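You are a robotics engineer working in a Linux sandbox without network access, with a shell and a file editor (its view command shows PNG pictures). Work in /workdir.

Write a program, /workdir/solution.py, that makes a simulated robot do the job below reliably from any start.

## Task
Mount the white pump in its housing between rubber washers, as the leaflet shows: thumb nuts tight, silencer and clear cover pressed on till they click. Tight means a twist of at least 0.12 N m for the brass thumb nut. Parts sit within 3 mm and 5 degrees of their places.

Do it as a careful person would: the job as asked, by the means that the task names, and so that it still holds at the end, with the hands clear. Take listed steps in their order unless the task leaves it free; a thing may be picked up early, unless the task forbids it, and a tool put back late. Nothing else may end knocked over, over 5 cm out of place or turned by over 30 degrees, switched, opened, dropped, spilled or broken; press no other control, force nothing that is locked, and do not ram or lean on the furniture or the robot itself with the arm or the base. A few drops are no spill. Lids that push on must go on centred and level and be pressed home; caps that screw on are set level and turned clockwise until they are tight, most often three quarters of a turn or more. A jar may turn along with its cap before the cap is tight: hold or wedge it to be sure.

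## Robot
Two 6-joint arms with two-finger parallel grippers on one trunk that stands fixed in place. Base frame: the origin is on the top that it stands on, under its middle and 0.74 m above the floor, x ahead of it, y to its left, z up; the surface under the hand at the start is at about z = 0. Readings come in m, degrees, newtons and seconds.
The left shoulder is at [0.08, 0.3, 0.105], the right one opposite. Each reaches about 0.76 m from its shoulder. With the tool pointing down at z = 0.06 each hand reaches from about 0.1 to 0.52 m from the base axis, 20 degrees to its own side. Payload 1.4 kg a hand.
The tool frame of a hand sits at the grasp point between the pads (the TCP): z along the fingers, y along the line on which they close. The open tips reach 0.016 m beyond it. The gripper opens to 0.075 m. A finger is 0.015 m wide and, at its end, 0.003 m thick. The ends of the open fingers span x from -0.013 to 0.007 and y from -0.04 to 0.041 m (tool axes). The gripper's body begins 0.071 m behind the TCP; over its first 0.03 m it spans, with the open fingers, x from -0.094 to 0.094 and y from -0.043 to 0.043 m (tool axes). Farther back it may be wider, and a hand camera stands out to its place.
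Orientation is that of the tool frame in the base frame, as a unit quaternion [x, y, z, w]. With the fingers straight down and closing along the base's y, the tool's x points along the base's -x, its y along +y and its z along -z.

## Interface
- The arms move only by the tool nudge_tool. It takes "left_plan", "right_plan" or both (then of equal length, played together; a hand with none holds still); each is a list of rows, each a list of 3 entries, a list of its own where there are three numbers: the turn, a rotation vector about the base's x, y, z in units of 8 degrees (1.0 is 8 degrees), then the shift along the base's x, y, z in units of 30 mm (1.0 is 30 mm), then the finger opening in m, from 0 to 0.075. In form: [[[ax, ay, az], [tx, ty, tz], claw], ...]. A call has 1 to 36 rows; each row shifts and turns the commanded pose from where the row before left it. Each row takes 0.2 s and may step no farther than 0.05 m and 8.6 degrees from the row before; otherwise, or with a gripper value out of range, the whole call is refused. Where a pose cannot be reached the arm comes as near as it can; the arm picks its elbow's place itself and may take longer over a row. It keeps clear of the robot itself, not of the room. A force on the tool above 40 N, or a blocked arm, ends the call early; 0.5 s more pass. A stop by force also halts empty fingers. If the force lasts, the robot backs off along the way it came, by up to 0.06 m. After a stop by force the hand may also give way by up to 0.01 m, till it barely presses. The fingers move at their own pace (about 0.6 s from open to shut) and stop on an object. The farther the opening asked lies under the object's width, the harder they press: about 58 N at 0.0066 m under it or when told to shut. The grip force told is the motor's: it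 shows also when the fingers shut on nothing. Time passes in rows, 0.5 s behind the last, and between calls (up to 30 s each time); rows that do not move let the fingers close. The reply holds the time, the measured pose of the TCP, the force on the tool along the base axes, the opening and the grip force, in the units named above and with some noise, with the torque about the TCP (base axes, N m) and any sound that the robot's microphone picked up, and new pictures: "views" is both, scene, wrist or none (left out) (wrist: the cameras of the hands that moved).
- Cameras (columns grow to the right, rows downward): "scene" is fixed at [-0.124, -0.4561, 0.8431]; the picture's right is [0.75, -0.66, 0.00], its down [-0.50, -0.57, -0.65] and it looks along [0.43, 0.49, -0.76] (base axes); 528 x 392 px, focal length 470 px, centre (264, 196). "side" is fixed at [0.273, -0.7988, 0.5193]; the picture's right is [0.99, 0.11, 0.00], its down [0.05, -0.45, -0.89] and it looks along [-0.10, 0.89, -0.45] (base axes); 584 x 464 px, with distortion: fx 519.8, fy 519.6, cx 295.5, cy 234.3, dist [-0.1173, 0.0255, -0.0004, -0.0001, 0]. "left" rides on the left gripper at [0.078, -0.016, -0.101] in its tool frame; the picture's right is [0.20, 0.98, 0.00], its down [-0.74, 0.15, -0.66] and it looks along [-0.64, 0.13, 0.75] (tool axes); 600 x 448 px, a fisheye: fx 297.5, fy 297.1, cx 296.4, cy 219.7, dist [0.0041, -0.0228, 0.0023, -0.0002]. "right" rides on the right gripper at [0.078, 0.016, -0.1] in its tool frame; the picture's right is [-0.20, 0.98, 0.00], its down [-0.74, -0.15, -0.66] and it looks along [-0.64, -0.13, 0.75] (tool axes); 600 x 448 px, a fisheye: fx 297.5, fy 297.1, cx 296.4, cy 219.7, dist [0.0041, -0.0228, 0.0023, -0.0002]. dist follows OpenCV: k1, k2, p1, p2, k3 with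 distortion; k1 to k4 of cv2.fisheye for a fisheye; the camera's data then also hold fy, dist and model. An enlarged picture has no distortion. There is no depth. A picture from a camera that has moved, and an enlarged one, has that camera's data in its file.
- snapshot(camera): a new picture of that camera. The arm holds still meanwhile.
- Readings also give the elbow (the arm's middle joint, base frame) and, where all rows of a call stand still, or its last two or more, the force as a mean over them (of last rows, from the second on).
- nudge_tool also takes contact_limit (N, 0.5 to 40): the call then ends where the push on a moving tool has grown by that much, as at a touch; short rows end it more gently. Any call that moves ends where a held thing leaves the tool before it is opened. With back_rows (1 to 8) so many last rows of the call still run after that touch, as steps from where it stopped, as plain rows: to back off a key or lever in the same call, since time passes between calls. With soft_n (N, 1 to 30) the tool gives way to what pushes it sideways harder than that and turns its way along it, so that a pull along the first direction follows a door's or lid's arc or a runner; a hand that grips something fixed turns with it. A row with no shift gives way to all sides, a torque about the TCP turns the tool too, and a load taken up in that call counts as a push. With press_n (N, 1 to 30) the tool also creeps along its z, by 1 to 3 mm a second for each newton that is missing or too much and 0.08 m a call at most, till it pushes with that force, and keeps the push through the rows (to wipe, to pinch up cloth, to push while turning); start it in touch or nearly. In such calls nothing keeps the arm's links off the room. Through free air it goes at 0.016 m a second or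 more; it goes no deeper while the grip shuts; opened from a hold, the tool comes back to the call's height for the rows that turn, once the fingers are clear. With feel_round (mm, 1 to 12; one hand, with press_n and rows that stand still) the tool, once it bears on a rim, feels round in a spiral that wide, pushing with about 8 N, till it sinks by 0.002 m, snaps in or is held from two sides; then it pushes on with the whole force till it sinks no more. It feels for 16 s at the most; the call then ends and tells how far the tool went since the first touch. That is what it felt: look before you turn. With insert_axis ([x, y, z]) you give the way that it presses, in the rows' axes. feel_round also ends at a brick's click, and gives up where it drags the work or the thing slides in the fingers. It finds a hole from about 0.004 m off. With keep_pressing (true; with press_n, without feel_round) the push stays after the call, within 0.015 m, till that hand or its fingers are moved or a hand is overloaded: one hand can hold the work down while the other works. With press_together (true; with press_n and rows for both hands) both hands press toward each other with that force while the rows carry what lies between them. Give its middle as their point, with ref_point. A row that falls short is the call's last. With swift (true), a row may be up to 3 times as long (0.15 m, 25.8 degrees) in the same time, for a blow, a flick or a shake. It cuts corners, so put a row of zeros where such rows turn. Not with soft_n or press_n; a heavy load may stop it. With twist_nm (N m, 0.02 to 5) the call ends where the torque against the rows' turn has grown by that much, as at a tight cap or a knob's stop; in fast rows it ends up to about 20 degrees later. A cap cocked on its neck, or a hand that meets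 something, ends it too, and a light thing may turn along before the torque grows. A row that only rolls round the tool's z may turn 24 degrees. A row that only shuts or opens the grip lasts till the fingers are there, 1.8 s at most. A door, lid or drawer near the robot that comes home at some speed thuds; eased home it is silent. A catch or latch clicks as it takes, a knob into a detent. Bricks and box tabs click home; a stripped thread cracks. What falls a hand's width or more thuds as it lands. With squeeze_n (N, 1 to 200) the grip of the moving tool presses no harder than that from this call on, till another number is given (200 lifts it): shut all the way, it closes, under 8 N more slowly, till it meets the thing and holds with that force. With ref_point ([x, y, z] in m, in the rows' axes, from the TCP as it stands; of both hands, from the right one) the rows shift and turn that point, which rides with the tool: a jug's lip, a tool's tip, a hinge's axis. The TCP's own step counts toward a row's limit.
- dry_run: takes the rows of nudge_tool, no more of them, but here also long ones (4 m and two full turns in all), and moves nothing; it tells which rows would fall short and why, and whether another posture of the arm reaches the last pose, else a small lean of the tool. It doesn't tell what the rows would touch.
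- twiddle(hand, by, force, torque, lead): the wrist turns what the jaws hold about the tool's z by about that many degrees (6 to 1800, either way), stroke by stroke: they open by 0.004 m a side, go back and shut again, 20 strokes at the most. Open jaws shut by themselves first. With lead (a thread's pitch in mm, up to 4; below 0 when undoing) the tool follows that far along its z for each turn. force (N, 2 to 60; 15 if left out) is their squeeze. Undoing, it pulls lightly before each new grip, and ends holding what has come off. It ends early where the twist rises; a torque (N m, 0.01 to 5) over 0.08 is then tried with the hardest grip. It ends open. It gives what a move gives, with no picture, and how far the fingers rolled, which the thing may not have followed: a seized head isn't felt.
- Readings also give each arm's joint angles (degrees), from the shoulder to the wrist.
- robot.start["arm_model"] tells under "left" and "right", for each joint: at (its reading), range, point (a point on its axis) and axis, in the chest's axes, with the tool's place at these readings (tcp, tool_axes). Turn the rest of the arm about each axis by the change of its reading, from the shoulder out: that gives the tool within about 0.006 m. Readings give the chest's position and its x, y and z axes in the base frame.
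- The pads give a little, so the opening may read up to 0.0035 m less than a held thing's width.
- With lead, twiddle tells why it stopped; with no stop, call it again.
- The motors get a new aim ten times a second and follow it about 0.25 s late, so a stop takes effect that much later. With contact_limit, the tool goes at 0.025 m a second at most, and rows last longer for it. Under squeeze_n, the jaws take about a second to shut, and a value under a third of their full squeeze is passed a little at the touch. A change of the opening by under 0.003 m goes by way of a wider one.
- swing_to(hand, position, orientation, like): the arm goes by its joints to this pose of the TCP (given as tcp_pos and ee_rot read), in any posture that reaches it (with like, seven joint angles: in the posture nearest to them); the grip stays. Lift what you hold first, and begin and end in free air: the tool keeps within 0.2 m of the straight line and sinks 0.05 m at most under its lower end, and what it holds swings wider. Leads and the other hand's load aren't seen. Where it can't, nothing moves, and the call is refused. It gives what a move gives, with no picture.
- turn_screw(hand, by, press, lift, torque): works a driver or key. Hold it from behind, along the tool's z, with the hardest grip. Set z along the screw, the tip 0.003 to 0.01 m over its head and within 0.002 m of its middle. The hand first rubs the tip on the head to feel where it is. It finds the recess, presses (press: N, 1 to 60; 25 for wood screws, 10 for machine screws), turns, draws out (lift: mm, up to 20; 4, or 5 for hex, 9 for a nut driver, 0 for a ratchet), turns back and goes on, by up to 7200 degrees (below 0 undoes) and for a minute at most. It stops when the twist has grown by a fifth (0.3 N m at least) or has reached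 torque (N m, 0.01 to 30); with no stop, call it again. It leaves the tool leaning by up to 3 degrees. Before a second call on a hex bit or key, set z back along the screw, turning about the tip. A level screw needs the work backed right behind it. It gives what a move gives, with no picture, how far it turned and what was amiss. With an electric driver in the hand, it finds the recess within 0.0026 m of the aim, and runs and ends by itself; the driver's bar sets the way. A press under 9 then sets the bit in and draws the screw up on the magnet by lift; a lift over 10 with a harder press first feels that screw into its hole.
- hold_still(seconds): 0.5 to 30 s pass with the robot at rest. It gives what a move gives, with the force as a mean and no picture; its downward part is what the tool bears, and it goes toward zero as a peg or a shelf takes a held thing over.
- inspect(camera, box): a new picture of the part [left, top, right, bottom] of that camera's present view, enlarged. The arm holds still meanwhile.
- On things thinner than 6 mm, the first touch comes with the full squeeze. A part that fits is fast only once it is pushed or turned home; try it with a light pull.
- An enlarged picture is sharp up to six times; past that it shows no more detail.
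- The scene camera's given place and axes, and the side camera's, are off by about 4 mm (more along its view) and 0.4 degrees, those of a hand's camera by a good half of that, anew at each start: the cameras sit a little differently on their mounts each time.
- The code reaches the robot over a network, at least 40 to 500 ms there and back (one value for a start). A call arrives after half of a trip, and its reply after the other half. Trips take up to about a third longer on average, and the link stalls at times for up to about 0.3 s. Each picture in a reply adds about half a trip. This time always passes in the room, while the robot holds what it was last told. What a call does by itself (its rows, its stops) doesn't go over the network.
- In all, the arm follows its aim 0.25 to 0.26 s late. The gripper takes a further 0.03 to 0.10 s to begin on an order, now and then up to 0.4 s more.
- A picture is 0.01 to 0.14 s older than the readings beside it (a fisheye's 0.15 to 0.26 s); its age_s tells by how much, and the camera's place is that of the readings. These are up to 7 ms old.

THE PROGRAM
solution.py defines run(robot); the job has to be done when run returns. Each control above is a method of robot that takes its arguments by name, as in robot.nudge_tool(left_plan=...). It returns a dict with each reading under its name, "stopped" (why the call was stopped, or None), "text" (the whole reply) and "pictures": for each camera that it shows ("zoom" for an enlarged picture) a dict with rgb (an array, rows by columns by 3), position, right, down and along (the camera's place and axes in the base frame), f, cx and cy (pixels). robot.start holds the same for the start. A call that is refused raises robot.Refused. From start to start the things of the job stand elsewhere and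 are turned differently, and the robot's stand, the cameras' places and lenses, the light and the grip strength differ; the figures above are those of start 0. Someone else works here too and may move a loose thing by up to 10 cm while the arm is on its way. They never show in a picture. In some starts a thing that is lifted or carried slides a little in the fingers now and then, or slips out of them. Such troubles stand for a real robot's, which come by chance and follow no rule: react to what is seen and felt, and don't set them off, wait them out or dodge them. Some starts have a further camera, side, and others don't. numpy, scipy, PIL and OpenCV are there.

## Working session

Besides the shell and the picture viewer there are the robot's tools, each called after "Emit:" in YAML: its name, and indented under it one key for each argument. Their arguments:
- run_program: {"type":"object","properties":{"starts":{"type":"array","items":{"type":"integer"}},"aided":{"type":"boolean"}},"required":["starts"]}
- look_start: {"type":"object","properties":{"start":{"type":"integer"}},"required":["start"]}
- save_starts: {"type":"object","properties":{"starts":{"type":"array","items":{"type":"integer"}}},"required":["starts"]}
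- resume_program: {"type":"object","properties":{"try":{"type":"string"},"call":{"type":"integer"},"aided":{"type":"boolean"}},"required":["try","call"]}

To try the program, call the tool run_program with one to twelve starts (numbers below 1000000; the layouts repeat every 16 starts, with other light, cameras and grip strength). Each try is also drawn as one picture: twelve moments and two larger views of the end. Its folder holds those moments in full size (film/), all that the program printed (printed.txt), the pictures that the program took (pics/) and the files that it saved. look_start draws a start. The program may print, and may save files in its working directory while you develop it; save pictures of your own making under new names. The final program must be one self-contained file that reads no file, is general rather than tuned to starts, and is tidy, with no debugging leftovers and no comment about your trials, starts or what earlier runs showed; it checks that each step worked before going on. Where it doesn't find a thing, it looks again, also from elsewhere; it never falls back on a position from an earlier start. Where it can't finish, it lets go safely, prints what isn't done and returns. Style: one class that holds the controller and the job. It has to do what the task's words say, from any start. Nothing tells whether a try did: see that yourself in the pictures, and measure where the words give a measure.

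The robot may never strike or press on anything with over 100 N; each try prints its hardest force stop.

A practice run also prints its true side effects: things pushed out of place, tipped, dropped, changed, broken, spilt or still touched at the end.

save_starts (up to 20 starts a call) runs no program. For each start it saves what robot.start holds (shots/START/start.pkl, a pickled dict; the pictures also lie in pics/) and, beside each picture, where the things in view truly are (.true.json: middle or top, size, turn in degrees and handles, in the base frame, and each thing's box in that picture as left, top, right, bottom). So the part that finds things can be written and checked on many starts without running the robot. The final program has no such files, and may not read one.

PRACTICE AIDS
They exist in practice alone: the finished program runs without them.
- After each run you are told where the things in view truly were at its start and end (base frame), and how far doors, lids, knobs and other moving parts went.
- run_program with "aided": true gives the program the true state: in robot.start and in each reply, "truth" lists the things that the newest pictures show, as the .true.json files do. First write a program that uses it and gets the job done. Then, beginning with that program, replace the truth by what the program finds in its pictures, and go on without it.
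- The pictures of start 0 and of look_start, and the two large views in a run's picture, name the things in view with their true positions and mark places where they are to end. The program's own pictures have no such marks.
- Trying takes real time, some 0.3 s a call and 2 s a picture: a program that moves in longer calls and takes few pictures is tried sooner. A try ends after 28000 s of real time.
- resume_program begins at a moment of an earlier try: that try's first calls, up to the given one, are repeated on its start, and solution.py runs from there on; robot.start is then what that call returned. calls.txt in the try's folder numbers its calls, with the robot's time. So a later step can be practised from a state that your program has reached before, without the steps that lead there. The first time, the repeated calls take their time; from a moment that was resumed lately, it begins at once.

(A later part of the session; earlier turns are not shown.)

```bash
cd /workdir && cat src/f_see.py src/g_find.py src/h_pick.py
```

```text
    # ------------------------------------------------------------ seeing
    def camera(self, arm):
        return self.pose(arm) @ arm.mount

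    def zoom(self, arm, point, radius):
        """An enlarged picture, by the hand's camera, of a ball about a point."""
        centre = carry(inv(self.camera(arm)), point)
        flat = centre[:2] / max(centre[2], 0.03)
        half = radius / max(centre[2], 0.03) * np.sqrt(1 + flat @ flat)
        corners = pixels(arm.lens, np.array([[*(flat + half * np.array([u, v])), 1] for u in (-1, 1) for v in (-1, 1)]))
        size = np.array(arm.lens["rgb"].shape[1::-1])
        low = np.clip([corners[:2, 0].max(), corners[::2, 1].max()], 0, size - 60)
        high = np.clip([corners[2:, 0].min(), corners[1::2, 1].min()], low + 60, size)
        picture = self.robot.inspect(camera=arm.hand, box=[int(edge) for edge in (*low, *high)])["pictures"]["zoom"]
        self.note_pose(arm, camera_pose(picture) @ inv(arm.told_mount), arm.joints)
        return picture

    @staticmethod
    def in_the_way(arm, with_load=True):
        """What hides the scene from the hand's camera, as convex pieces in the camera's frame."""
        hulls = gripper_hulls(arm.width)
        if arm.held and with_load:
            hulls += hulls_of(arm.held.kind, arm.held.pose)[arm.held.kind == "cover":]
        return [carry(inv(arm.mount), hull) for hull in hulls]

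    def snapshot(self, arm):
        return self.robot.snapshot(camera=arm.hand)["pictures"][arm.hand]

    def calibrate_camera(self, arm):
        """Finds how the camera sits on the hand from its pictures of the open fingers."""
        outline, tool = partial(finger_outline, opening=arm.width), inv(arm.told_mount)
        shifts = shift_grid(9 * MM, 0.5 * MM)
        shift = shifts[scan_outline(edge_view(arm.lens, blur=2), outline, tool, shifts).argmax()]
        step = np.r_[tool[:3, :3].T @ shift, 0, 0, 0]
        for picture in (arm.lens, self.zoom(arm, self.pose(arm)[:3, 3], 0.062)):
            fit = fit_outline(edge_view(picture), outline, lambda step: tool @ nudged(np.eye(4), step),
                              spread(3 * MM, 0.3 * DEG), step, (4, 3, 2, 2, 1.5, 1, 1))
            step = fit.step
        if fit.score < 0.5:
            self.park(arm)
            arm.lens = self.snapshot(arm)
            raise Setback("the fingers are not recognised")
        arm.mount = inv(tool @ nudged(np.eye(4), step))

    def housing_slopes(self, arm):
        """Lets the filter's local error fade with the way gone, and tells how its states move the tool against
        the housing."""
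        local, keep = arm.states[30:], self.nearness(arm, arm.joints)
        self.errors[local] *= keep
        self.doubt[local] *= keep
        self.doubt[:, local] *= keep
        self.doubt[local, local] += (1.1 - keep ** 2) * ARM_ERRORS[30:] ** 2
        arm.seen_at = arm.joints
        pose, jacobian = self.true_pose(arm, arm.joints)
        slopes = np.zeros((6, len(self.errors)))
        slopes[:, arm.states] = np.hstack([jacobian @ self.joint_errors(arm, arm.joints, jacobian),
                                           np.kron(np.eye(2), pose[:3, :3]), np.eye(6)])
        slopes[:2, :2] = -np.eye(2)
        slopes[:, 2] = -np.r_[np.cross(UP, pose[:3, 3] - self.housing()[:3, 3]), UP]
        return slopes

    def fit_housing(self, arm, picture):
        """Corrects the filter by a picture of the housing; tells whether the housing was recognised."""
        outline = partial(housing_outline, bulk=[piece for thing in self.mounted for piece in bulk_of(thing)])
        view, slopes = edge_view(picture, self.in_the_way(arm)), self.housing_slopes(arm)
        pose, housing, prior = self.pose(arm), self.housing(), slopes @ self.doubt @ slopes.T

        def pose_of(step):
            return inv(nudged(pose, step) @ arm.mount) @ housing

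        fit = fit_outline(view, outline, pose_of, 4 * prior, widths=(6, 4, 3, 2, 1.5, 1, 1))
        if fit.score < 0.45 or np.trace(prior[:3, :3]) > (8 * MM) ** 2:
            blurred, shifts = edge_view(picture, self.in_the_way(arm), 3), shift_grid(0.045, 1.5 * MM)
            scores = scan_outline(blurred, outline, pose_of(np.zeros(6)), shifts @ (pose @ arm.mount)[:3, :3])
            fits = [fit_outline(view, outline, pose_of, 4 * prior + spread(3 * MM, DEG), np.r_[-shift, 0, 0, 0],
                                FROM_AFAR) for shift in shifts[peaks(shifts, scores, 5, 6 * MM)]]
            fit = max(fits + [fit], key=lambda fit: fit.score)
        if fit.score < 0.4:
            return False
        gain = self.doubt @ slopes.T @ inv(prior)
        self.errors += gain @ fit.step
        self.doubt -= gain @ (prior - inv(inv(prior) + fit.information)) @ gain.T
        self.errors[arm.states[30:]] += step_between(
            self.pose(arm), self.housing() @ inv(housing) @ nudged(pose, fit.step))
        return True

    def fit_part(self, arm, picture, kind, pose, prior, search=0.0):
        """Fits a part near a pose in the world, after a search so far around it. Returns its pose and its score,
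        which is zero where the colour is not the part's."""
        shape, camera, blockers, starts = PARTS[kind], self.camera(arm), self.in_the_way(arm, with_load=False), [pose]
        if search:
            yaws = np.radians(np.arange(0, 120, 3)) if kind == "pump" and search > 6 * MM else [0]
            starts = search_outline(edge_view(picture, blockers, 2.5), shape.outline, camera, pose, search, yaws)
        pose, score = best_fit(edge_view(picture, blockers), shape.outline, camera, starts, prior, FROM_AFAR[3:])
        top = 0.35 * shape.width * heading(np.arange(0, 6.2, 0.2)) + shape.height * UP
        red, _, blue = log_colour(picture, carry(inv(camera) @ pose, top))
        return pose, score * (shape.tint[0] < red - blue < shape.tint[1])

    def look_at_housing(self, arm):
        """Corrects the filter by a new picture of the housing, and returns the picture."""
        picture = self.zoom(arm, 0.7 * carry(self.housing(), 0.05 * UP) + 0.3 * self.pose(arm)[:3, 3], 0.085)
        if not self.fit_housing(arm, picture):
            raise Setback("the housing is not recognised")
        return picture

    def viewpoint(self, arm, point, yaw, distance):
        """The least tilted pose within reach from which the hand's camera has a point in its free field."""
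        sight = arm.mount[:3, 3] + distance * np.array([-np.sin(20 * DEG), 0, np.cos(20 * DEG)])
        for tilt in np.radians(np.arange(0, 56, 8)):
            axes = tool_axes(yaw, tilt)
            pose = frame(point - axes @ sight, axes)
            pose[2, 3] = max(pose[2, 3], TRAVEL_HEIGHT + 0.01)
            if self.reaches(arm, pose):
                return pose
        return None

    def calibrate_arm(self, arm):
        """Looks at the housing from several sides; an arm that cannot make it out is not used."""
        seen = 0
        for swing, distance in ((0, 0.26), (45, 0.22), (-45, 0.22), (0, 0.34)):
            middle = self.housing()[:3, 3] + 0.04 * UP
            pose = self.viewpoint(arm, middle, bearing(middle - arm.points[0]) + swing * DEG, distance)
            if pose is not None:
                self.travel(arm, pose)
                seen += self.fit_housing(arm, self.zoom(arm, middle, 0.11 if seen else 0.14))
        arm.able = seen >= 2

    # ------------------------------------------------------------ searching
    def lookouts(self, arm):
        """Poses from which the hand's camera looks down on the table, each with the patches that it shows."""
        free = free_field(arm.lens, self.in_the_way(arm), 30)
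        for reach, way, swing in product((0.17, 0.24, 0.31, 0.37), range(-80, 81, 20), range(-90, 91, 45)):
            place = arm.points[0] * [1, 1, 0] + reach * heading(way * DEG) + 0.16 * UP
            if place[0] < 0.41 and norm(place[:2]) > 0.17:
                pose = self.true_pose(arm, self.solve(arm, frame(place, tool_axes((way + swing) * DEG, 0)))[0])[0]
                yield arm, pose, in_sight(arm.lens, free, pose @ arm.mount, PATCHES, FIXTURES, 48 * DEG)[0]

    def search(self, near, look, most=24):
        """Takes the hands' cameras over the table, from a point outward, until look(arm) says that it is enough."""
        worth = (0.12 + norm(PATCHES - near * [1, 1, 0], axis=1)) ** -3
        views = [view for arm in self.arms if arm.able for view in self.lookouts(arm)]
        for _ in range(min(most, len(views))):
            arm, pose, seen = views.pop(np.argmax([worth @ seen / (1 + arm.parked) for arm, _, seen in views]))
            worth[seen] *= 0.15
            arm.opening = 0.075
            self.travel(arm, pose)
            if look(arm):
                return True
        return False

    def look_for_housing(self, arm):
        picture, camera, blockers = self.snapshot(arm), self.camera(arm), self.in_the_way(arm)
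        for place in likely_places(picture, free_field(picture, blockers, 6), camera, FIXTURES, "housing"):
            close = self.zoom(arm, place + 0.03 * UP, 0.15)
            starts = search_outline(edge_view(close, blockers, 3), housing_outline, camera, upright(place), 0.06,
                                    np.radians(np.arange(0, 90, 5)))
            starts = [start @ upright(0, quarter * np.pi / 2) for start in starts for quarter in range(4)]
            pose, score = best_fit(edge_view(close, blockers), housing_outline, camera, starts,
                                   spread(0.02, 5 * DEG), FROM_AFAR)
            if score > 0.55:
                self.errors[:3] = *pose[:2, 3], bearing(pose[:3, 0])
                return True
        return False

    def known(self, kind):
        return [thing for thing in self.loose if thing.kind == kind]

    def lacking(self, kind):
        """How many parts of a kind are neither mounted nor found."""
        return sum(seat.kind == kind for seat in SEATS[len(self.mounted):]) - len(self.known(kind))

    def look_for_parts(self, arm):
        """Adds the parts that the hand's camera shows to the loose ones; tells whether all are found now."""
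        picture = self.snapshot(arm)
        free, middle = free_field(picture, self.in_the_way(arm), 6), self.housing()[:2, 3]
        for kind in filter(self.lacking, PARTS):
            taken = self.obstacles() + FIXTURES + [(*middle, 0.07, 0, 0.06)]
            taken = [(x, y, radius + 3 * MM, bottom, top) for x, y, radius, bottom, top in taken]
            for place in likely_places(picture, free, self.camera(arm), taken, kind):
                thing = SimpleNamespace(kind=kind, pose=upright(place + (kind == "washer") * 4 * MM * UP), failed=[])
                if self.lacking(kind) and self.is_new(thing) and self.measure(arm, thing, 0.012) and self.is_new(thing):
                    self.loose.append(thing)
        return not any(map(self.lacking, PARTS))

    def is_new(self, thing):
        return all(gap(thing.pose, other.pose) > 0.015 for other in self.loose)

    def measure(self, arm, thing, search):
        """Measures a loose part's place anew; tells whether it is there."""
        shape = PARTS[thing.kind]
        picture = self.zoom(arm, thing.pose[:3, 3] + UP * shape.height / 2, 1.2 * shape.radius + search + 4 * MM)
        prior = spread([2 * MM, 2 * MM, 3 * MM if search > 5 * MM else MM], [DEG, DEG, 3 * DEG])
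        pose, score = self.fit_part(arm, picture, thing.kind, thing.pose, prior, search)
        if score > 0.4:
            thing.pose = pose
        return score > 0.4

    # ------------------------------------------------------------ picking up
    def obstacles(self, besides=None):
        """Cylinders about the housing and all known parts but one."""
        fixed = [(0, 0, 65 * MM, 0, BOSS_TOP)] + STUD_BULK + [piece for seat in self.mounted for piece in bulk_of(seat)]
        fixed += [(x * MM, y * MM, 26 * MM, 0, 6 * MM) for x, y in product((-60, -20, 20, 60), repeat=2)]
        return ([(*carry(self.housing(), [x, y, 0])[:2], *rest) for x, y, *rest in fixed] + POLE
                + [piece for thing in self.loose if thing is not besides for piece in bulk_of(thing)])

    @staticmethod
    def grip_pose(thing, yaw, tilt):
        axes = tool_axes(yaw, tilt)
        height = PARTS[thing.kind].tips + FINGER_TIP - PINCH[2] + 5 * MM * abs(np.sin(tilt))
        return frame(thing.pose[:3, 3] + height * UP - axes @ PINCH, axes)

    def clear_height(self):
        """The height that a part's foot must keep over the housing."""
        return max([STUD_TOP] + [seat.pose[2, 3] + PARTS[seat.kind].height for seat in self.mounted])

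    def seat_turn(self, arm, hold, seat):
        """How a part, held so, is best turned about its seat's axis to be mounted: a cost, and the angle."""
        entry = self.housing() @ at_height(seat.pose, self.clear_height() + 4 * MM)
        straight = bearing(entry[:3, 3] - arm.points[0]) - bearing(-(entry @ inv(hold))[:3, 0])
        turns = np.radians([0, 120, 240]) if seat.kind == "pump" else straight + np.radians(np.arange(-105, 106, 15))
        for angle in sorted(turns, key=lambda angle: abs(wrapped(angle - straight))):
            if self.reaches(arm, entry @ upright(0, angle) @ inv(hold)):
                return abs(wrapped(angle - straight)) / DEG / 15, angle
        return np.inf, min(turns, key=lambda angle: abs(wrapped(angle - straight)))

    def grip_choices(self, thing):
        """Hands, yaws and tilts, each with a cost that grows with the stretch and near grips that have failed."""
        choices = []
        for arm, swing in product(self.arms, range(-105, 106, 15)):
            offset = (thing.pose[:3, 3] - arm.points[0])[:2]
            yaw = bearing(offset) + swing * DEG
            cost = 10 * norm(offset) + abs(swing) / 15 + sum(15 * np.cos(yaw - other) ** 2 for other in thing.failed)
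            choices += [(cost + abs(tilt), arm, yaw, tilt * DEG) for tilt in TILTS if arm.able and norm(offset) < 0.65]
        return sorted(choices, key=lambda choice: choice[0])

    def plan_grip(self, thing, seat):
        """The hand, yaw and tilt that best suit both the pick and the mounting."""
        obstacles, points = self.obstacles(thing), gripper_points(PARTS[thing.kind].opening)
        rim = edge_rows(thing.pose[:3, 3] + PARTS[thing.kind].width / 2 * heading(np.arange(6.0)), UP, UP)
        least, best, at_seat = np.inf, None, {}
        for cost, arm, yaw, tilt in self.grip_choices(thing):
            if cost >= least:
                break
            grip = self.grip_pose(thing, yaw, tilt)
            room = min(clearance(carry(raised(grip, lift), points), obstacles) for lift in (0, 0.02, 0.04))
            shown = unhidden(carry(raised(grip, 0.04), arm.mount[:3, 3]), rim.copy(), obstacles)[:, 10].mean()
            cost += 2 * max(0, 8 - room / MM) + 30 * (room < 2 * MM) + 20 * (1 - shown)
            key = (arm.hand, tilt, yaw if thing.kind == "pump" else 0)
            if cost + at_seat.get(key, 0) < least and self.reaches(arm, raised(grip, 5 * MM)):
                if key not in at_seat:
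                    at_seat[key] = self.seat_turn(arm, inv(grip) @ thing.pose, seat)[0]
                if cost + at_seat[key] < least and not self.too_close(arm, grip):
                    least, best = cost + at_seat[key], (arm, yaw, tilt)
        if best is None:
            raise Unfinished(f"no hand can take the {thing.kind} to its place")
        return best

    def too_close(self, arm, grip):
        """Whether a grip near the arm's own foot, or one a little nearer still, would meet the robot."""
        inward = (arm.points[0] - grip[:3, 3]) * [1, 1, 0]
        return norm(inward) < 0.23 and self.meets_robot(arm, frame(6 * MM * inward / norm(inward)) @ grip)

    def fetch(self, seat):
        """Picks up a part for a seat; returns the arm that holds it."""
        if self.missed is not None:
            self.search(self.missed, self.look_for_parts, most=4)
            self.missed = None
        if not (self.known(seat.kind) or self.search(
                self.housing()[:3, 3], lambda arm: self.look_for_parts(arm) or self.known(seat.kind))):
            raise Unfinished(f"no {seat.kind} is found")
        thing = min(self.known(seat.kind), key=lambda thing: gap(thing.pose, self.housing()) + len(thing.failed))
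        arm, yaw, tilt = self.plan_grip(thing, seat)
        thing.failed.append(yaw)
        self.pick(arm, thing, partial(self.grip_pose, thing, yaw, tilt))
        return arm

    def pick(self, arm, thing, grip):
        """Steers the fingers about a part, lifts it and measures how it sits in the hand."""
        shape = PARTS[thing.kind]
        arm.opening = shape.opening
        for move, height, search in ((self.travel, 0.025, 0.02), (partial(self.settle, within=2 * MM), 0.004, 0.003)):
            move(arm, raised(grip(), shape.height - shape.tips + height))
            if not self.measure(arm, thing, search):
                self.loose, self.missed = [other for other in self.loose if other is not thing], thing.pose[:3, 3]
                raise Setback(f"the {thing.kind} is not where it was")
        self.settle(arm, grip())
        if norm(step_between(self.pose(arm), grip())[:3] * [1, 1, 0.8]) > 3 * MM:
            raise Setback(f"the fingers do not get about the {thing.kind}")
        self.set_opening(arm, 0.0, 5, squeeze_n=shape.squeeze)
        if not self.holds(arm, thing.kind):
            self.set_opening(arm, shape.opening)
            raise Setback(f"the fingers missed the {thing.kind}")
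        arm.held = SimpleNamespace(kind=thing.kind, pose=inv(self.pose(arm)) @ thing.pose)
        arm.held.pose[1, 3] -= carry(arm.held.pose, UP * shape.tips)[1]
        self.loose = [other for other in self.loose if gap(other.pose, thing.pose) > 0.012]
        self.vacated.append(thing.pose[:3, 3])
        self.lift(arm, 0.03)
        middle = carry(self.pose(arm) @ arm.held.pose, UP * shape.height / 2)
        picture = self.zoom(arm, middle, 1.2 * shape.radius + 7 * MM)
        if not self.fit_held(arm, picture, spread([0.8 * MM, 0.5 * MM, 0.6 * MM], [0.7 * DEG, 1.5 * DEG, 2 * DEG])):
            self.put_down(arm)
            raise Setback(f"the {thing.kind} is not recognised in the hand")

    def fit_held(self, arm, picture, prior):
        """Measures how the part sits in the hand, given the prior in the tool's frame; tells whether it is seen."""
        tool = self.pose(arm)
        axes = np.kron(np.eye(2), tool[:3, :3])
        (pose, score), (slid, slid_score) = (
            self.fit_part(arm, picture, arm.held.kind, tool @ arm.held.pose, axes @ doubt @ axes.T, search)
            for doubt, search in ((prior, 0), (spread([3 * MM, 0.5 * MM, 3 * MM], [DEG, 8 * DEG, 3 * DEG]), 5 * MM)))
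        if slid_score > score + 0.1:
            pose, score = slid, slid_score
        if score > 0.3:
            arm.held.pose = inv(tool) @ pose
        return score > 0.3
```

```bash
cd /workdir && cat src/i_job.py devjob.py build.py lg.sh
```

```text
    # ------------------------------------------------------------ mounting
    def tool_for(self, arm, place, height):
        """The tool's pose that puts the held part over a place (housing frame), leaning it only if need be."""
        target = self.housing() @ at_height(place, height)
        lean = self.solve(arm, target @ inv(arm.held.pose))[1][3:]
        return nudged(target, np.r_[0, 0, 0, -lean]) @ inv(arm.held.pose)

    def held_pose(self, arm):
        return inv(self.housing()) @ self.pose(arm) @ arm.held.pose

    def line_up(self, arm, place, height):
        """Steers the held part, by sight, to a height over its place."""
        within = 1.5 * MM if arm.held.kind == "cover" else 0.7 * MM
        for attempt in range(7):
            picture = self.look_at_housing(arm)
            self.fit_held(arm, picture, spread([0.3 * MM, 0.3 * MM, 0.2 * MM], [0.2 * DEG, 0.3 * DEG, 0.5 * DEG]))
            if attempt and gap(self.held_pose(arm), place) < within * (1 + 0.15 * attempt):
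                break
            self.settle(arm, self.tool_for(arm, place, height), within)

    def sink(self, arm, place, height):
        """Lowers the held part; what it falls short by stays in the soft arm as a push. Returns its height."""
        goal = self.tool_for(arm, place, height)
        self.line(arm, goal, 3 * MM)
        arm.strain = arm.strain + step_between(self.pose(arm), goal)
        return self.held_pose(arm)[2, 3]

    def ease(self, arm):
        steps, arm.strain = [-arm.strain / 3] * 3, STILL
        self.play(arm, steps)

    def let_go(self, arm):
        self.ease(arm)
        opening, arm.held = PARTS[arm.held.kind].opening, None
        self.set_opening(arm, opening)
        self.lift(arm, 0.035)

    def put_down(self, arm):
        """Sets the held part on a free spot of the table."""
        taken = self.obstacles() + [(x, y, 0.04, 0, 1) for x, y, _ in self.vacated]
        near = [spot for spot in PATCHES if 0.2 < norm((spot - arm.points[0])[:2]) < 0.33 and 0.15 < spot[0] < 0.41]
        spot = max(near, key=lambda spot: min(0.09, clearance(spot[None], taken)) - 0.05 * abs(spot[1]))
        yaw = bearing(spot - arm.points[0]) - bearing(-inv(arm.held.pose)[:3, 0])
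        place = inv(self.housing()) @ upright(spot, yaw)
        self.travel(arm, self.tool_for(arm, place, 0.015))
        self.sink(arm, place, -6 * MM)
        self.loose.append(SimpleNamespace(kind=arm.held.kind, pose=upright(spot, yaw), failed=[]))
        self.let_go(arm)

    def thread_on(self, arm, seat, place):
        """Lowers the held part until its guide has it; where it catches, it is lifted and lined up again."""
        for _ in range(5):
            self.line_up(arm, place, seat.entry + 3.5 * MM)
            if any(self.sink(arm, place, seat.entry - depth) < seat.entry - 4 * MM for depth in (0.01, 0.007)):
                return
            self.ease(arm)
            self.lift(arm, 8 * MM)
        self.put_down(arm)
        raise Setback(f"the {seat.kind} does not go on")

    def press_home(self, arm, seat, place):
        """Pushes ever harder until the part has clicked in or, if it is one that does not click, lies on its seat."""
        snaps, floor = seat.kind in ("silencer", "cover"), seat.pose[2, 3]
        while not (self.clicked if snaps else self.held_pose(arm)[2, 3] < floor + 1.5 * MM):
            if arm.strain[2] < -0.04:
                break
            self.sink(arm, place, min(floor, self.held_pose(arm)[2, 3]) - (4 if snaps else 2) * MM)

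    def height_seen(self, arm, seat, place):
        """How high over its seat a new picture shows a part; infinite where it shows none."""
        picture, pose = self.look_at_housing(arm), self.housing() @ place
        if seat.kind == "washer":
            camera = self.camera(arm)
            stud = pose[:3, 3] + 2.5 * MM * heading(bearing(camera[:3, 3] - pose[:3, 3]))
            covered, bare = (log_colour(picture, carry(inv(camera), stud + np.outer(heights, UP) * MM)).mean()
                             for heights in (np.linspace(2, 6, 9), np.linspace(12, 16, 9)))
            return 0.0 if bare - covered > 0.3 else np.inf
        prior = spread([0.6 * MM, 0.6 * MM, 3 * MM], 2 * DEG)
        found, score = self.fit_part(arm, picture, seat.kind, raised(pose, 2 * MM), prior)
        fits = score > 0.4 and gap(found, pose) < 3 * MM and lean_of(found) < 4 * DEG
        return found[2, 3] - pose[2, 3] if fits else np.inf

    def confirm(self, arm, seat, place):
        """Makes sure that a part sits on its seat, looking from other sides too if need be."""
        point = carry(self.housing(), place[:3, 3])
        for swing in (None, 0, 45, -45):
            if swing is not None:
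                pose = self.viewpoint(arm, point, bearing(point - arm.points[0]) + swing * DEG, 0.18)
                self.travel(arm, self.pose(arm) if pose is None else pose)
            if abs(self.height_seen(arm, seat, place)) < (7 if seat.kind == "nut" else 2.5) * MM:
                return
        raise Setback(f"the {seat.kind} is not seen on its seat")

    def mount(self, seat):
        arm = next((arm for arm in self.arms if arm.held), None) or self.fetch(seat)
        place = seat.pose @ upright(0, self.seat_turn(arm, arm.held.pose, seat)[1])
        arm.strain, self.clicked = STILL, False
        self.travel(arm, self.tool_for(arm, place, self.clear_height() + 0.014))
        self.thread_on(arm, seat, place)
        if seat.kind != "nut":
            self.press_home(arm, seat, place)
        self.let_go(arm)
        self.confirm(arm, seat, place)
        self.mounted.append(SimpleNamespace(kind=seat.kind, pose=place))

    # ------------------------------------------------------------ tightening
    def swing_path(self, arm, seat, swings):
        """Joints that swing the hand about a nut's axis, leaning it only where they must."""
        pinch = carry(self.housing(), seat.pose[:3, 3]) + UP * (5 * MM + FINGER_TIP - PINCH[2])
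        path, joints = [], None
        for swing in swings:
            axes = tool_axes(bearing(pinch - arm.points[0]) + swing, 0)
            for _ in range(2):
                joints, miss = self.solve(arm, frame(pinch - axes @ PINCH, axes), joints)
                axes = turn(-miss[3:]) @ axes
            path.append(joints)
        return path

    def stroke(self, arm, seat):
        """Swings the open hand back, grips the nut and turns it clockwise; tells whether its twist ended that."""
        ahead = bearing(carry(self.housing(), seat.pose[:3, 3]) - arm.points[0])
        swing = wrapped(bearing(-self.pose(arm)[:3, 0]) - ahead)
        back = self.swing_path(arm, seat, np.linspace(swing, STROKE, 2 + int(abs(STROKE - swing) / 0.42))[1:])
        self.play(arm, self.steps_along(arm, back, 0.03, 25 * DEG) + [STILL], swift=True)
        start = self.true_pose(arm, back[-1])[0]
        if norm(step_between(self.pose(arm), start)[:3]) > 2 * MM:
            self.settle(arm, start, 1.5 * MM)
        forth = self.swing_path(arm, seat, np.linspace(STROKE, -STROKE, 11)[1:])
        steps = [STILL] + self.steps_along(arm, forth, 0.03, 25 * DEG)
        stopped = self.play(arm, steps + [STILL], [0] * len(steps) + [arm.opening], swift=True, twist_nm=NUT_TWIST,
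                            squeeze_n=NUT_SQUEEZE)
        if stopped:
            self.set_opening(arm, arm.opening, 2)
        return "torque" in (stopped or "")

    def tighten(self, seat):
        """Turns a nut until its twist has ended two strokes running and it is seen down on its washer."""
        point = carry(self.housing(), seat.pose[:3, 3])
        arm = min((arm for arm in self.arms if arm.able), key=lambda arm: norm(point - arm.points[0]))
        arm.opening, stops = PARTS["nut"].opening, 0
        for move, height in ((self.travel, 0.025), (self.settle, 0.013), (self.settle, 0)):
            move(arm, raised(self.true_pose(arm, self.swing_path(arm, seat, [STROKE])[0])[0], height))
            self.look_at_housing(arm)
        for count in range(20):
            stops = stops + 1 if self.stroke(arm, seat) else 0
            if (stops >= 2 or count % 4 == 0) and abs(self.height_seen(arm, seat, seat.pose)) < 2 * MM and stops >= 2:
                self.lift(arm, 0.03)
                return
        raise Setback("the nut does not get tight")

    # ------------------------------------------------------------ the job
    def find_housing(self):
        if not self.search(np.array([0.3, 0, 0]), self.look_for_housing):
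            raise Unfinished("the housing is not found")
        for arm in sorted(self.arms, key=lambda arm: arm.parked):
            self.calibrate_arm(arm)
        if not any(arm.able for arm in self.arms):
            raise Unfinished("the housing is not recognised from close by")

    def steps(self):
        """The steps of the job in the leaflet's order, each with its name."""
        steps = [(f"calibrate the {arm.hand} camera", partial(self.calibrate_camera, arm)) for arm in self.arms]
        steps += [("find the housing", self.find_housing),
                  ("find the parts", lambda: self.search(self.housing()[:3, 3], self.look_for_parts))]
        for kind, group in groupby(SEATS, lambda seat: seat.kind):
            group = list(group)
            steps += [(f"mount a {kind}", partial(self.mount, seat)) for seat in group]
            steps += [("tighten a nut", partial(self.tighten, seat)) for seat in group if kind == "nut"]
        return steps

    @staticmethod
    def persevere(name, step):
        for _ in range(7):
            try:
                return step()
            except Setback as setback:
                print(f"{name}: {setback}")
        raise Unfinished(f"could not {name}")

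    def withdraw(self):
        """Sets down what is still held and takes both hands clear."""
        for arm in sorted(self.arms, key=lambda arm: arm.parked):
            if arm.held:
                self.put_down(arm)
            if not arm.parked:
                self.park(arm)

    def run(self):
        steps = self.steps()
        try:
            while steps:
                self.persevere(*steps[0])
                steps.pop(0)
            print("The pump is mounted.")
        except (Unfinished, self.robot.Refused) as trouble:
            print(f"Stopped: {trouble}. Not done: {', '.join(name for name, _ in steps)}.")
        try:
            self.persevere("take the hands clear", self.withdraw)
        except (Unfinished, self.robot.Refused) as trouble:
            print(f"Stopped: {trouble}.")


def run(robot):
    PumpJob(robot).run()
_lc=log_colour; COL=[]
def log_colour(*a):
    r=_lc(*a); COL.append(r); return r
class Job(Dev):
    def t(self): return getattr(self,'now',0)
    def note(self,reply):
        self.now=reply.get('t',0); self.last={k:v for k,v in reply.items() if k!='pictures'}; return super().note(reply)
    def fit_part(self,arm,picture,kind,pose,prior,search=0.):
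        r=PumpJob.fit_part(self,arm,picture,kind,pose,prior,search); c=COL[-1]; COL.clear()
        print(f'#{self.n()}   {kind}',self.shot(kind+('_s' if search else '')),f'warm {c[0]-c[2]:.2f} L{np.exp(c.mean()):.0f}','at',mm(r[0][:3,3]),'moved',st(step_between(pose,r[0])),'s' if search else ''); return r
    def look_for_housing(self,arm):
        r=super().look_for_housing(arm); print(f'#{self.n()} LOOKH',arm.hand,mm(self.pose(arm)[:3,3]),r,sorted([round(f[0],2) for f in FITS])[::-1][:6],self.shot('find'),mm(self.errors[:2]),self.errors[2]/DEG); return r
    def look_for_parts(self,arm):
        n=self.n(); r=super().look_for_parts(arm); print(f'#{self.n()} LOOK',arm.hand,mm(self.pose(arm)[:3,3]),round(bearing(-self.pose(arm)[:3,0])/DEG),'zooms',self.n()-n-1,'lacking',{k:self.lacking(k) for k in PARTS if self.lacking(k)})
        if r: print('   FOUND',' '.join(f'{t.kind[:3]}{np.round(t.pose[:3,3]*1000).astype(int)}' for t in self.loose))
        return r
    def plan_grip(self,thing,seat):
        n=self.n(); r=super().plan_grip(thing,seat); print(f'#{self.n()} GRIP',thing.kind,mm(thing.pose[:3,3]),r[0].hand,'yaw',round(r[1]/DEG),'tilt',round(r[2]/DEG),'dry runs',self.n()-n); return r
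    def pick(self,arm,*a):
        super().pick(arm,*a); print(f'#{self.n()} HELD w',arm.width,st(step_between(frame((0,0,0),np.diag([-1.,1,-1])),arm.held.pose)))
    def line_up(self,arm,place,height):
        n=self.n(); super().line_up(arm,place,height); print(f'#{self.n()} LINED x{self.n()-n}',st(step_between(at_height(place,height),self.held_pose(arm))))
    def sink(self,arm,place,height):
        r=super().sink(arm,place,height); print(f'#{self.n()} SINK to {height*1000:.1f}: z {r*1000:.1f}',st(step_between(place,self.held_pose(arm))),'strain',mm(arm.strain[:3]),'F',self.last[arm.hand+'_ft_force'],'w',arm.width,'CLICK'*self.clicked); return r
    def height_seen(self,arm,seat,place):
        COL.clear(); r=super().height_seen(arm,seat,place); print(f'#{self.n()} SEEN',seat.kind,round(r*1000,1),[round(float(np.exp(c.mean()))) for c in COL]); COL.clear(); return r
    def stroke(self,arm,seat):
        r=super().stroke(arm,seat); p=inv(self.housing())@self.pose(arm)
        print(f'#{self.n()} stroke',r,'tip',mm(carry(p,[0,0,FINGER_TIP])-seat.pose[:3,3]),'lean',round(lean_of(p)/DEG,1),'yaw',round(bearing(-p[:3,0])/DEG)); return r
    def persevere(self,name,step):
        self.dump(f'== {self.index} {name} t={self.t():.0f} real={time.time()-T0:.0f}'); r=PumpJob.persevere(name,step); self.index+=1; return r
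    index=0; missed=None
    def steps(self): return super().steps()[self.index:]
T0=time.time()
def main(robot):
    if os.path.exists('/workdir/resume.txt'):
        a,b=open('/workdir/resume.txt').read().split(); j=Job.load(robot,a,int(b))
    else: j=Job(robot)
    j.run()
"""build.py [final | devfile]: concatenates src/ into solution.py"""
import sys,glob
ORDER=['head','a_geom','b_models','b_shapes','c_vision','d_find','e_arm','f_see','g_find','h_pick','i_job']
def source():
    return ''.join(open(f).read() for n in ORDER for f in glob.glob(f'/workdir/src/{n}.py'))
if __name__=='__main__':
    s=source()
    if sys.argv[1]!='final':
        s+='\n'+open('/workdir/devkit.py').read()+'\n'+''.join(open(f).read() for f in sys.argv[1:])
    open('/workdir/solution.py','w').write(s)
#!/bin/bash
# lg.sh RUN [pattern]: the main lines of a run's log
grep -E "${2:-STATE|GRIP|SINK|SEEN|LINED|stopped|TEXT|^[a-zA-Z]|FAILED}" /workdir/runs/$1*/printed.txt | cut -c1-${W:-170}
```

```bash
cd /workdir && python build.py devjob.py && cat devkit.py && ls runs/018*/ | head -40
```

```text
import pickle, time, traceback, os
np.set_printoptions(linewidth=200, suppress=True, precision=2)
def _pack(r):
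    d={k:v for k,v in r.items() if k!='pictures'}
    d['pictures']={c:{**p,'rgb':cv2.imencode('.png',p['rgb'])[1]} for c,p in r.get('pictures',{}).items()}
    return d
def _unpack(r):
    return {**r,'pictures':{c:{**p,'rgb':cv2.imdecode(p['rgb'],1)} for c,p in r['pictures'].items()}}
class Recorder:
    def __init__(s,robot): s._r=robot; s.start=robot.start; s.Refused=robot.Refused; s.log=[('start',{},_pack(robot.start))]; s.pics=0
    def __getattr__(s,name):
        def call(**kw):
            try: r=getattr(s._r,name)(**kw)
            except s.Refused as e: s.log.append((name,kw,str(e))); print('REFUSED',name,e); raise
            s.log.append((name,kw,_pack(r))); s.pics+=len(r.get('pictures',{}))
            if r.get('stopped'): print(f'  #{len(s.log)-1} {name} stopped:',r['stopped'])
            for line in r.get('text','').split('\n'):
                if line and not line.startswith(('left_','right_','chest','t:','stopped')) and 'joints allow' not in line and name not in('inspect','snapshot') and 'every row' not in line: print(f'  #{len(s.log)-1} TEXT',line[:150])
            return r
        return call
    def save(s): pickle.dump(s.log,open('log.pkl','wb'))
class EndOfLog(BaseException): pass
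class Replay:
    class Refused(Exception): pass
    def __init__(s,path,stop=None): s.L=pickle.load(open(path,'rb')); s.start=_unpack(s.L[0][2]); s.log=[0]; s.stop=stop or len(s.L); s.pics=0
    def __getattr__(s,name):
        def call(**kw):
            i=len(s.log)
            if i>=s.stop or s.L[i][0]!=name: raise EndOfLog(i)
            s.log.append(0)
            if isinstance(s.L[i][2],str): raise s.Refused(s.L[i][2])
            return _unpack(s.L[i][2])
        return call
    def save(s): pass
def overlay(view,outline,pose,size=400,text=''):
    sp=drawn(view,outline,pose)[1]
    if not len(sp): sp=np.array([[0,0],[600,600.]])
    lo,hi=sp.min(0).clip(0,600),sp.max(0).clip(0,600); c=(lo+hi)/2; w=max((hi-lo).max()*.62,20); sc=size/2/w
    M=np.array([[sc,0,size/2-c[0]*sc],[0,sc,size/2-c[1]*sc]])
    im=cv2.warpAffine((255*(view['rgb'][:,:,::-1]/255.)**.7).astype(np.uint8),M,(size,size),flags=cv2.INTER_CUBIC)
    for u,fr in zip(np.clip(sp*sc+M[:,2],-999,9999),sample(view['free'],sp)): cv2.circle(im,tuple(np.round(u*16).astype(int)),12,(0,0,255) if fr>.5 else (255,128,0),-1,cv2.LINE_AA,4)
    cv2.putText(im,text,(3,13),0,.45,(0,255,0),1,cv2.LINE_AA); return im
FITS=[]; _fit=fit_outline
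def fit_outline(view,outline,pose_of,*a,**k):
    f=_fit(view,outline,pose_of,*a,**k); FITS.append((f.score,view,outline,pose_of(f.step),f)); return f
def mm(v): return np.round(np.asarray(v)*1000,1)
def st(s): return f'{mm(s[:3])}mm {np.round(np.degrees(s[3:]),1)}deg'
class Dev(PumpJob):
    out='.'
    base=0
    def n(self): return self.base+len(self.robot.log)-1
    def dump(self,tag=''):
        d={k:v for k,v in self.__dict__.items() if k!='robot'}; d['base']=self.n(); pickle.dump(d,open(f'{self.out}/state_{self.n():04d}.pkl','wb')); print(f'#{self.n()} STATE',tag)
    @classmethod
    def load(cls,robot,run,call):
        import glob
        j=cls.__new__(cls); j.__dict__.update(pickle.load(open(glob.glob(f'/workdir/runs/{run}*/state_{call:04d}.pkl')[0],'rb'))); j.robot=robot
        if 'right_tcp_pos' in robot.start: j.note(robot.start)
        return j
    def shot(self,tag):
        if FITS:
            sc,v,o,T,f=max(FITS,key=lambda x:x[0]); os.makedirs(self.out+'/fit',exist_ok=True)
            cv2.imwrite(f'{self.out}/fit/{self.n():04d}_{tag}.jpg',overlay(v,o,T,text=f'{self.n()} {tag} {sc:.2f} {f.shown:.2f}')); k=len(FITS); FITS.clear(); return f'{sc:.2f}/{f.shown:.2f}'+(f' x{k}' if k>1 else '')
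    def calibrate_camera(self,arm):
        r=super().calibrate_camera(arm); del FITS[:-1]; print(f'#{self.n()} mount',arm.hand,self.shot('fingers'),st(step_between(arm.told_mount,arm.mount))); return r
    def fit_housing(self,arm,picture):
        a=inv(self.housing())@self.pose(arm); r=super().fit_housing(arm,picture)
        print(f'#{self.n()} housing',arm.hand,self.shot('housing'),st(step_between(a,inv(self.housing())@self.pose(arm))),'' if r else 'FAILED'); return r
    def fit_part(self,arm,picture,kind,pose,*a,**k):
        r=super().fit_part(arm,picture,kind,pose,*a,**k); print(f'#{self.n()} {kind}',self.shot(kind),'at',mm(r[0][:3,3]),'moved',st(step_between(pose,r[0]))); return r
    def settle(self,arm,goal,*a,**k):
        n=self.n(); super().settle(arm,goal,*a,**k); print(f'#{self.n()} settle x{self.n()-n}',st(step_between(goal,self.pose(arm))))
def run(robot):
    rec=robot if isinstance(robot,Replay) else Recorder(robot); t=time.time()
    try: main(rec)
    except Exception: traceback.print_exc(); print(traceback.format_exc())
    finally: rec.save(); print('calls',len(rec.log),'pics',rec.pics,'real',round(time.time()-t),'cpu',round(time.process_time()))
calls.txt
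film
film.png
fit
log.pkl
pics
printed.txt
solution.py
state_0000.pkl
state_0001.pkl
state_0002.pkl
state_0023.pkl
state_0044.pkl
state_0072.pkl
state_0093.pkl
state_0117.pkl
state_0141.pkl
state_0169.pkl
state_0187.pkl
state_0206.pkl
state_0259.pkl
state_0363.pkl
state_0445.pkl
```

Emit:
resume_program:
  try: "018_start0"
  call: 206

```text
start 0: the program ran to its end; ended at 922 s after 268 calls; force stops 0; side effects: none; picture: runs/019_start0/film.png
truly, at the start (base frame, m): thick rubber washer middle [0.292, 0.201, 0.01], turned -112.0 degrees; thick rubber washer middle [0.276, 0.162, 0.01], turned -112.0 degrees; thick rubber washer middle [0.26, 0.123, 0.01], turned -112.0 degrees; thick rubber washer middle [0.331, 0.185, 0.01], turned -112.0 degrees; thick rubber washer middle [0.314, 0.146, 0.01], turned -112.0 degrees; thick rubber washer middle [0.298, 0.107, 0.01], turned -112.0 degrees; white pump middle [0.443, 0.236, 0.012], turned -65.0 degrees; brass thumb nut middle [0.148, -0.051, 0.006], turned -119.0 degrees; brass thumb nut middle [0.189, -0.22, 0.006], turned -72.0 degrees; brass thumb nut middle [0.172, -0.174, 0.006], turned -70.0 degrees; blue silencer middle [0.148, -0.232, 0.008], turned -144.0 degrees; clear pump cover middle [0.377, -0.216, 0.036], turned 46.0 degrees; yellow washer carrier middle [0.295, 0.154, 0.006], turned -112.0 degrees; black pump housing middle [0.32, -0.02, 0.056], turned -90.0 degrees; leaflet middle [0.614, -0.02, 0.133], turned -90.0 degrees
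truly, at the end (base frame, m): thick rubber washer middle [0.299, -0.057, 0.075], turned -41.0 degrees; thick rubber washer middle [0.363, -0.019, 0.075], turned -126.0 degrees; thick rubber washer middle [0.298, 0.017, 0.063], turned -122.0 degrees; thick rubber washer middle [0.298, 0.017, 0.075], turned -138.0 degrees; thick rubber washer middle [0.299, -0.057, 0.063], turned -29.0 degrees; thick rubber washer middle [0.363, -0.019, 0.063], turned 125.0 degrees; white pump middle [0.315, -0.029, 0.079], turned 151.0 degrees; brass thumb nut middle [0.363, -0.02, 0.085], turned 175.0 degrees; brass thumb nut middle [0.299, -0.057, 0.085], turned -81.0 degrees; brass thumb nut middle [0.298, 0.017, 0.085], turned -79.0 degrees; blue silencer middle [0.32, -0.019, 0.093], turned -171.0 degrees; clear pump cover middle [0.32, -0.02, 0.087], turned 78.0 degrees; yellow washer carrier middle [0.294, 0.154, 0.006], turned -113.0 degrees; black pump housing middle [0.32, -0.02, 0.056], turned -90.0 degrees
 0.]mm [-0.  0. -0.]deg 
#450   silencer 0.66/0.56 x3 warm -0.96 L16 at [326.3 -26.4  97.3] moved [-0.  0. -0.]mm [-0.2  0.1 -0. ]deg s
#450 LINED x11 [-0.1 -0.2  2. ]mm [ 0.2 -0.   0. ]deg
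  #245 TEXT heard: snap
#451 SINK to 81.8: z 84.6 [ 0.9  1.  -0.4]mm [ 0.3 -0.1  0.1]deg strain [-0.9 -0.9 -2.8] F [4.1, 3.7, 5.2] w 0.0149 CLICK
#455 housing right 0.80/0.84 [0.3 0.  0. ]mm [-0.1  0.1 -0.1]deg 
#455   silencer 0.75/1.00 warm -1.09 L58 at [326.4 -26.   85.8] moved [ 0.   0.2 -1.2]mm [0.  0.2 0. ]deg 
#455 SEEN silencer 0.8 []
#455 STATE == 18 mount a cover t=886 real=1371
#455 GRIP cover [ 379.8 -225.3    2.3] right yaw 13 tilt 10 dry runs 0
#457   cover 0.82/1.00 x3 warm 0.08 L37 at [ 380.3 -224.2    0.1] moved [ 0.4  1.1 -2.2]mm [ 0.1 -0.2  0. ]deg s
#458 settle x1 [1.  0.1 2.9]mm [ 0.2 -0.6  0.1]deg
#459   cover 0.79/0.93 warm 0.11 L36 at [ 380.4 -224.    -0.3] moved [ 0.2  0.2 -0.5]mm [-0.1  0.2 -0. ]deg s
#460 settle x1 [-0.6 -0.4 -0.1]mm [ 0.  -0.1 -0.1]deg
#463   cover 0.85/0.69 warm 0.11 L28 at [ 378.9 -225.    23.6] moved [ 0.1  0.2 -0.1]mm [ 0.1  0.2 -0.2]deg 
#463   cover 0.85/0.69 warm 0.11 L28 at [ 378.9 -225.    23.6] moved [ 0.1  0.2 -0.1]mm [ 0.1  0.2 -0.2]deg s
#463 HELD w 0.0268 [10.1 -0.3 74.1]mm [ 1.5 10.1 13.2]deg
#465 housing right 0.65/0.85 [-0.7  0.6 -0.1]mm [-0.1  0.   0.2]deg 
#465   cover 0.66/0.77 warm 0.11 L27 at [326.5 -26.2 119.3] moved [ 0.   0.1 -0. ]mm [ 0.1 -0.  -0. ]deg 
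#465   cover 0.68/0.77 x3 warm 0.07 L27 at [326.9 -25.2 119.6] moved [0.4 1.1 0.3]mm [ 1.2 -0.4 -0.6]deg s
#466 settle x1 [ 0.5  0.4 -2.1]mm [-0.3  0.2 -0.1]deg
#467 housing right 0.64/0.77 [-0.4  0.  -0.3]mm [-0.2  0.1  0.1]deg 
#467   cover 0.60/0.77 warm 0.08 L26 at [325.5 -26.7  59.7] moved [-0.1  0.1  0. ]mm [ 0.1 -0.  -0. ]deg 
#467   cover 0.58/0.77 x2 warm 0.08 L26 at [325.3 -26.3  59.9] moved [-0.3  0.5  0.2]mm [ 0.6  0.1 -0.5]deg s
#467 LINED x3 [-0.9 -0.5 -2.2]mm [-0.4  0.3  0. ]deg
#468 SINK to 48.4: z 52.0 [0.2 0.4 0.5]mm [ 0.1 -0.2 -0.1]deg strain [ 0.  -0.3 -3.6] F [3.7, 4.5, 3.8] w 0.0268 
  #263 TEXT heard: snap
#469 SINK to 47.5: z 51.2 [ 0.4  0.7 -0.3]mm [ 0.5 -0.5 -0. ]deg strain [ 0.2 -0.5 -7.3] F [2.7, 2.6, 4.3] w 0.0268 CLICK
#473 housing right 0.56/0.83 [-0.1 -1.   0.1]mm [ 0.3 -0.3 -0.1]deg 
#473   cover 0.58/1.00 warm 0.08 L40 at [326.3 -25.8  51.8] moved [-0.1  0.4 -1.7]mm [ 0.7 -0.2  0. ]deg 
#473 SEEN cover 0.3 []
The pump is mounted.
#473 STATE == 19 take the hands clear t=916 real=1424
calls 269 pics 60 real 1016 cpu 26
```

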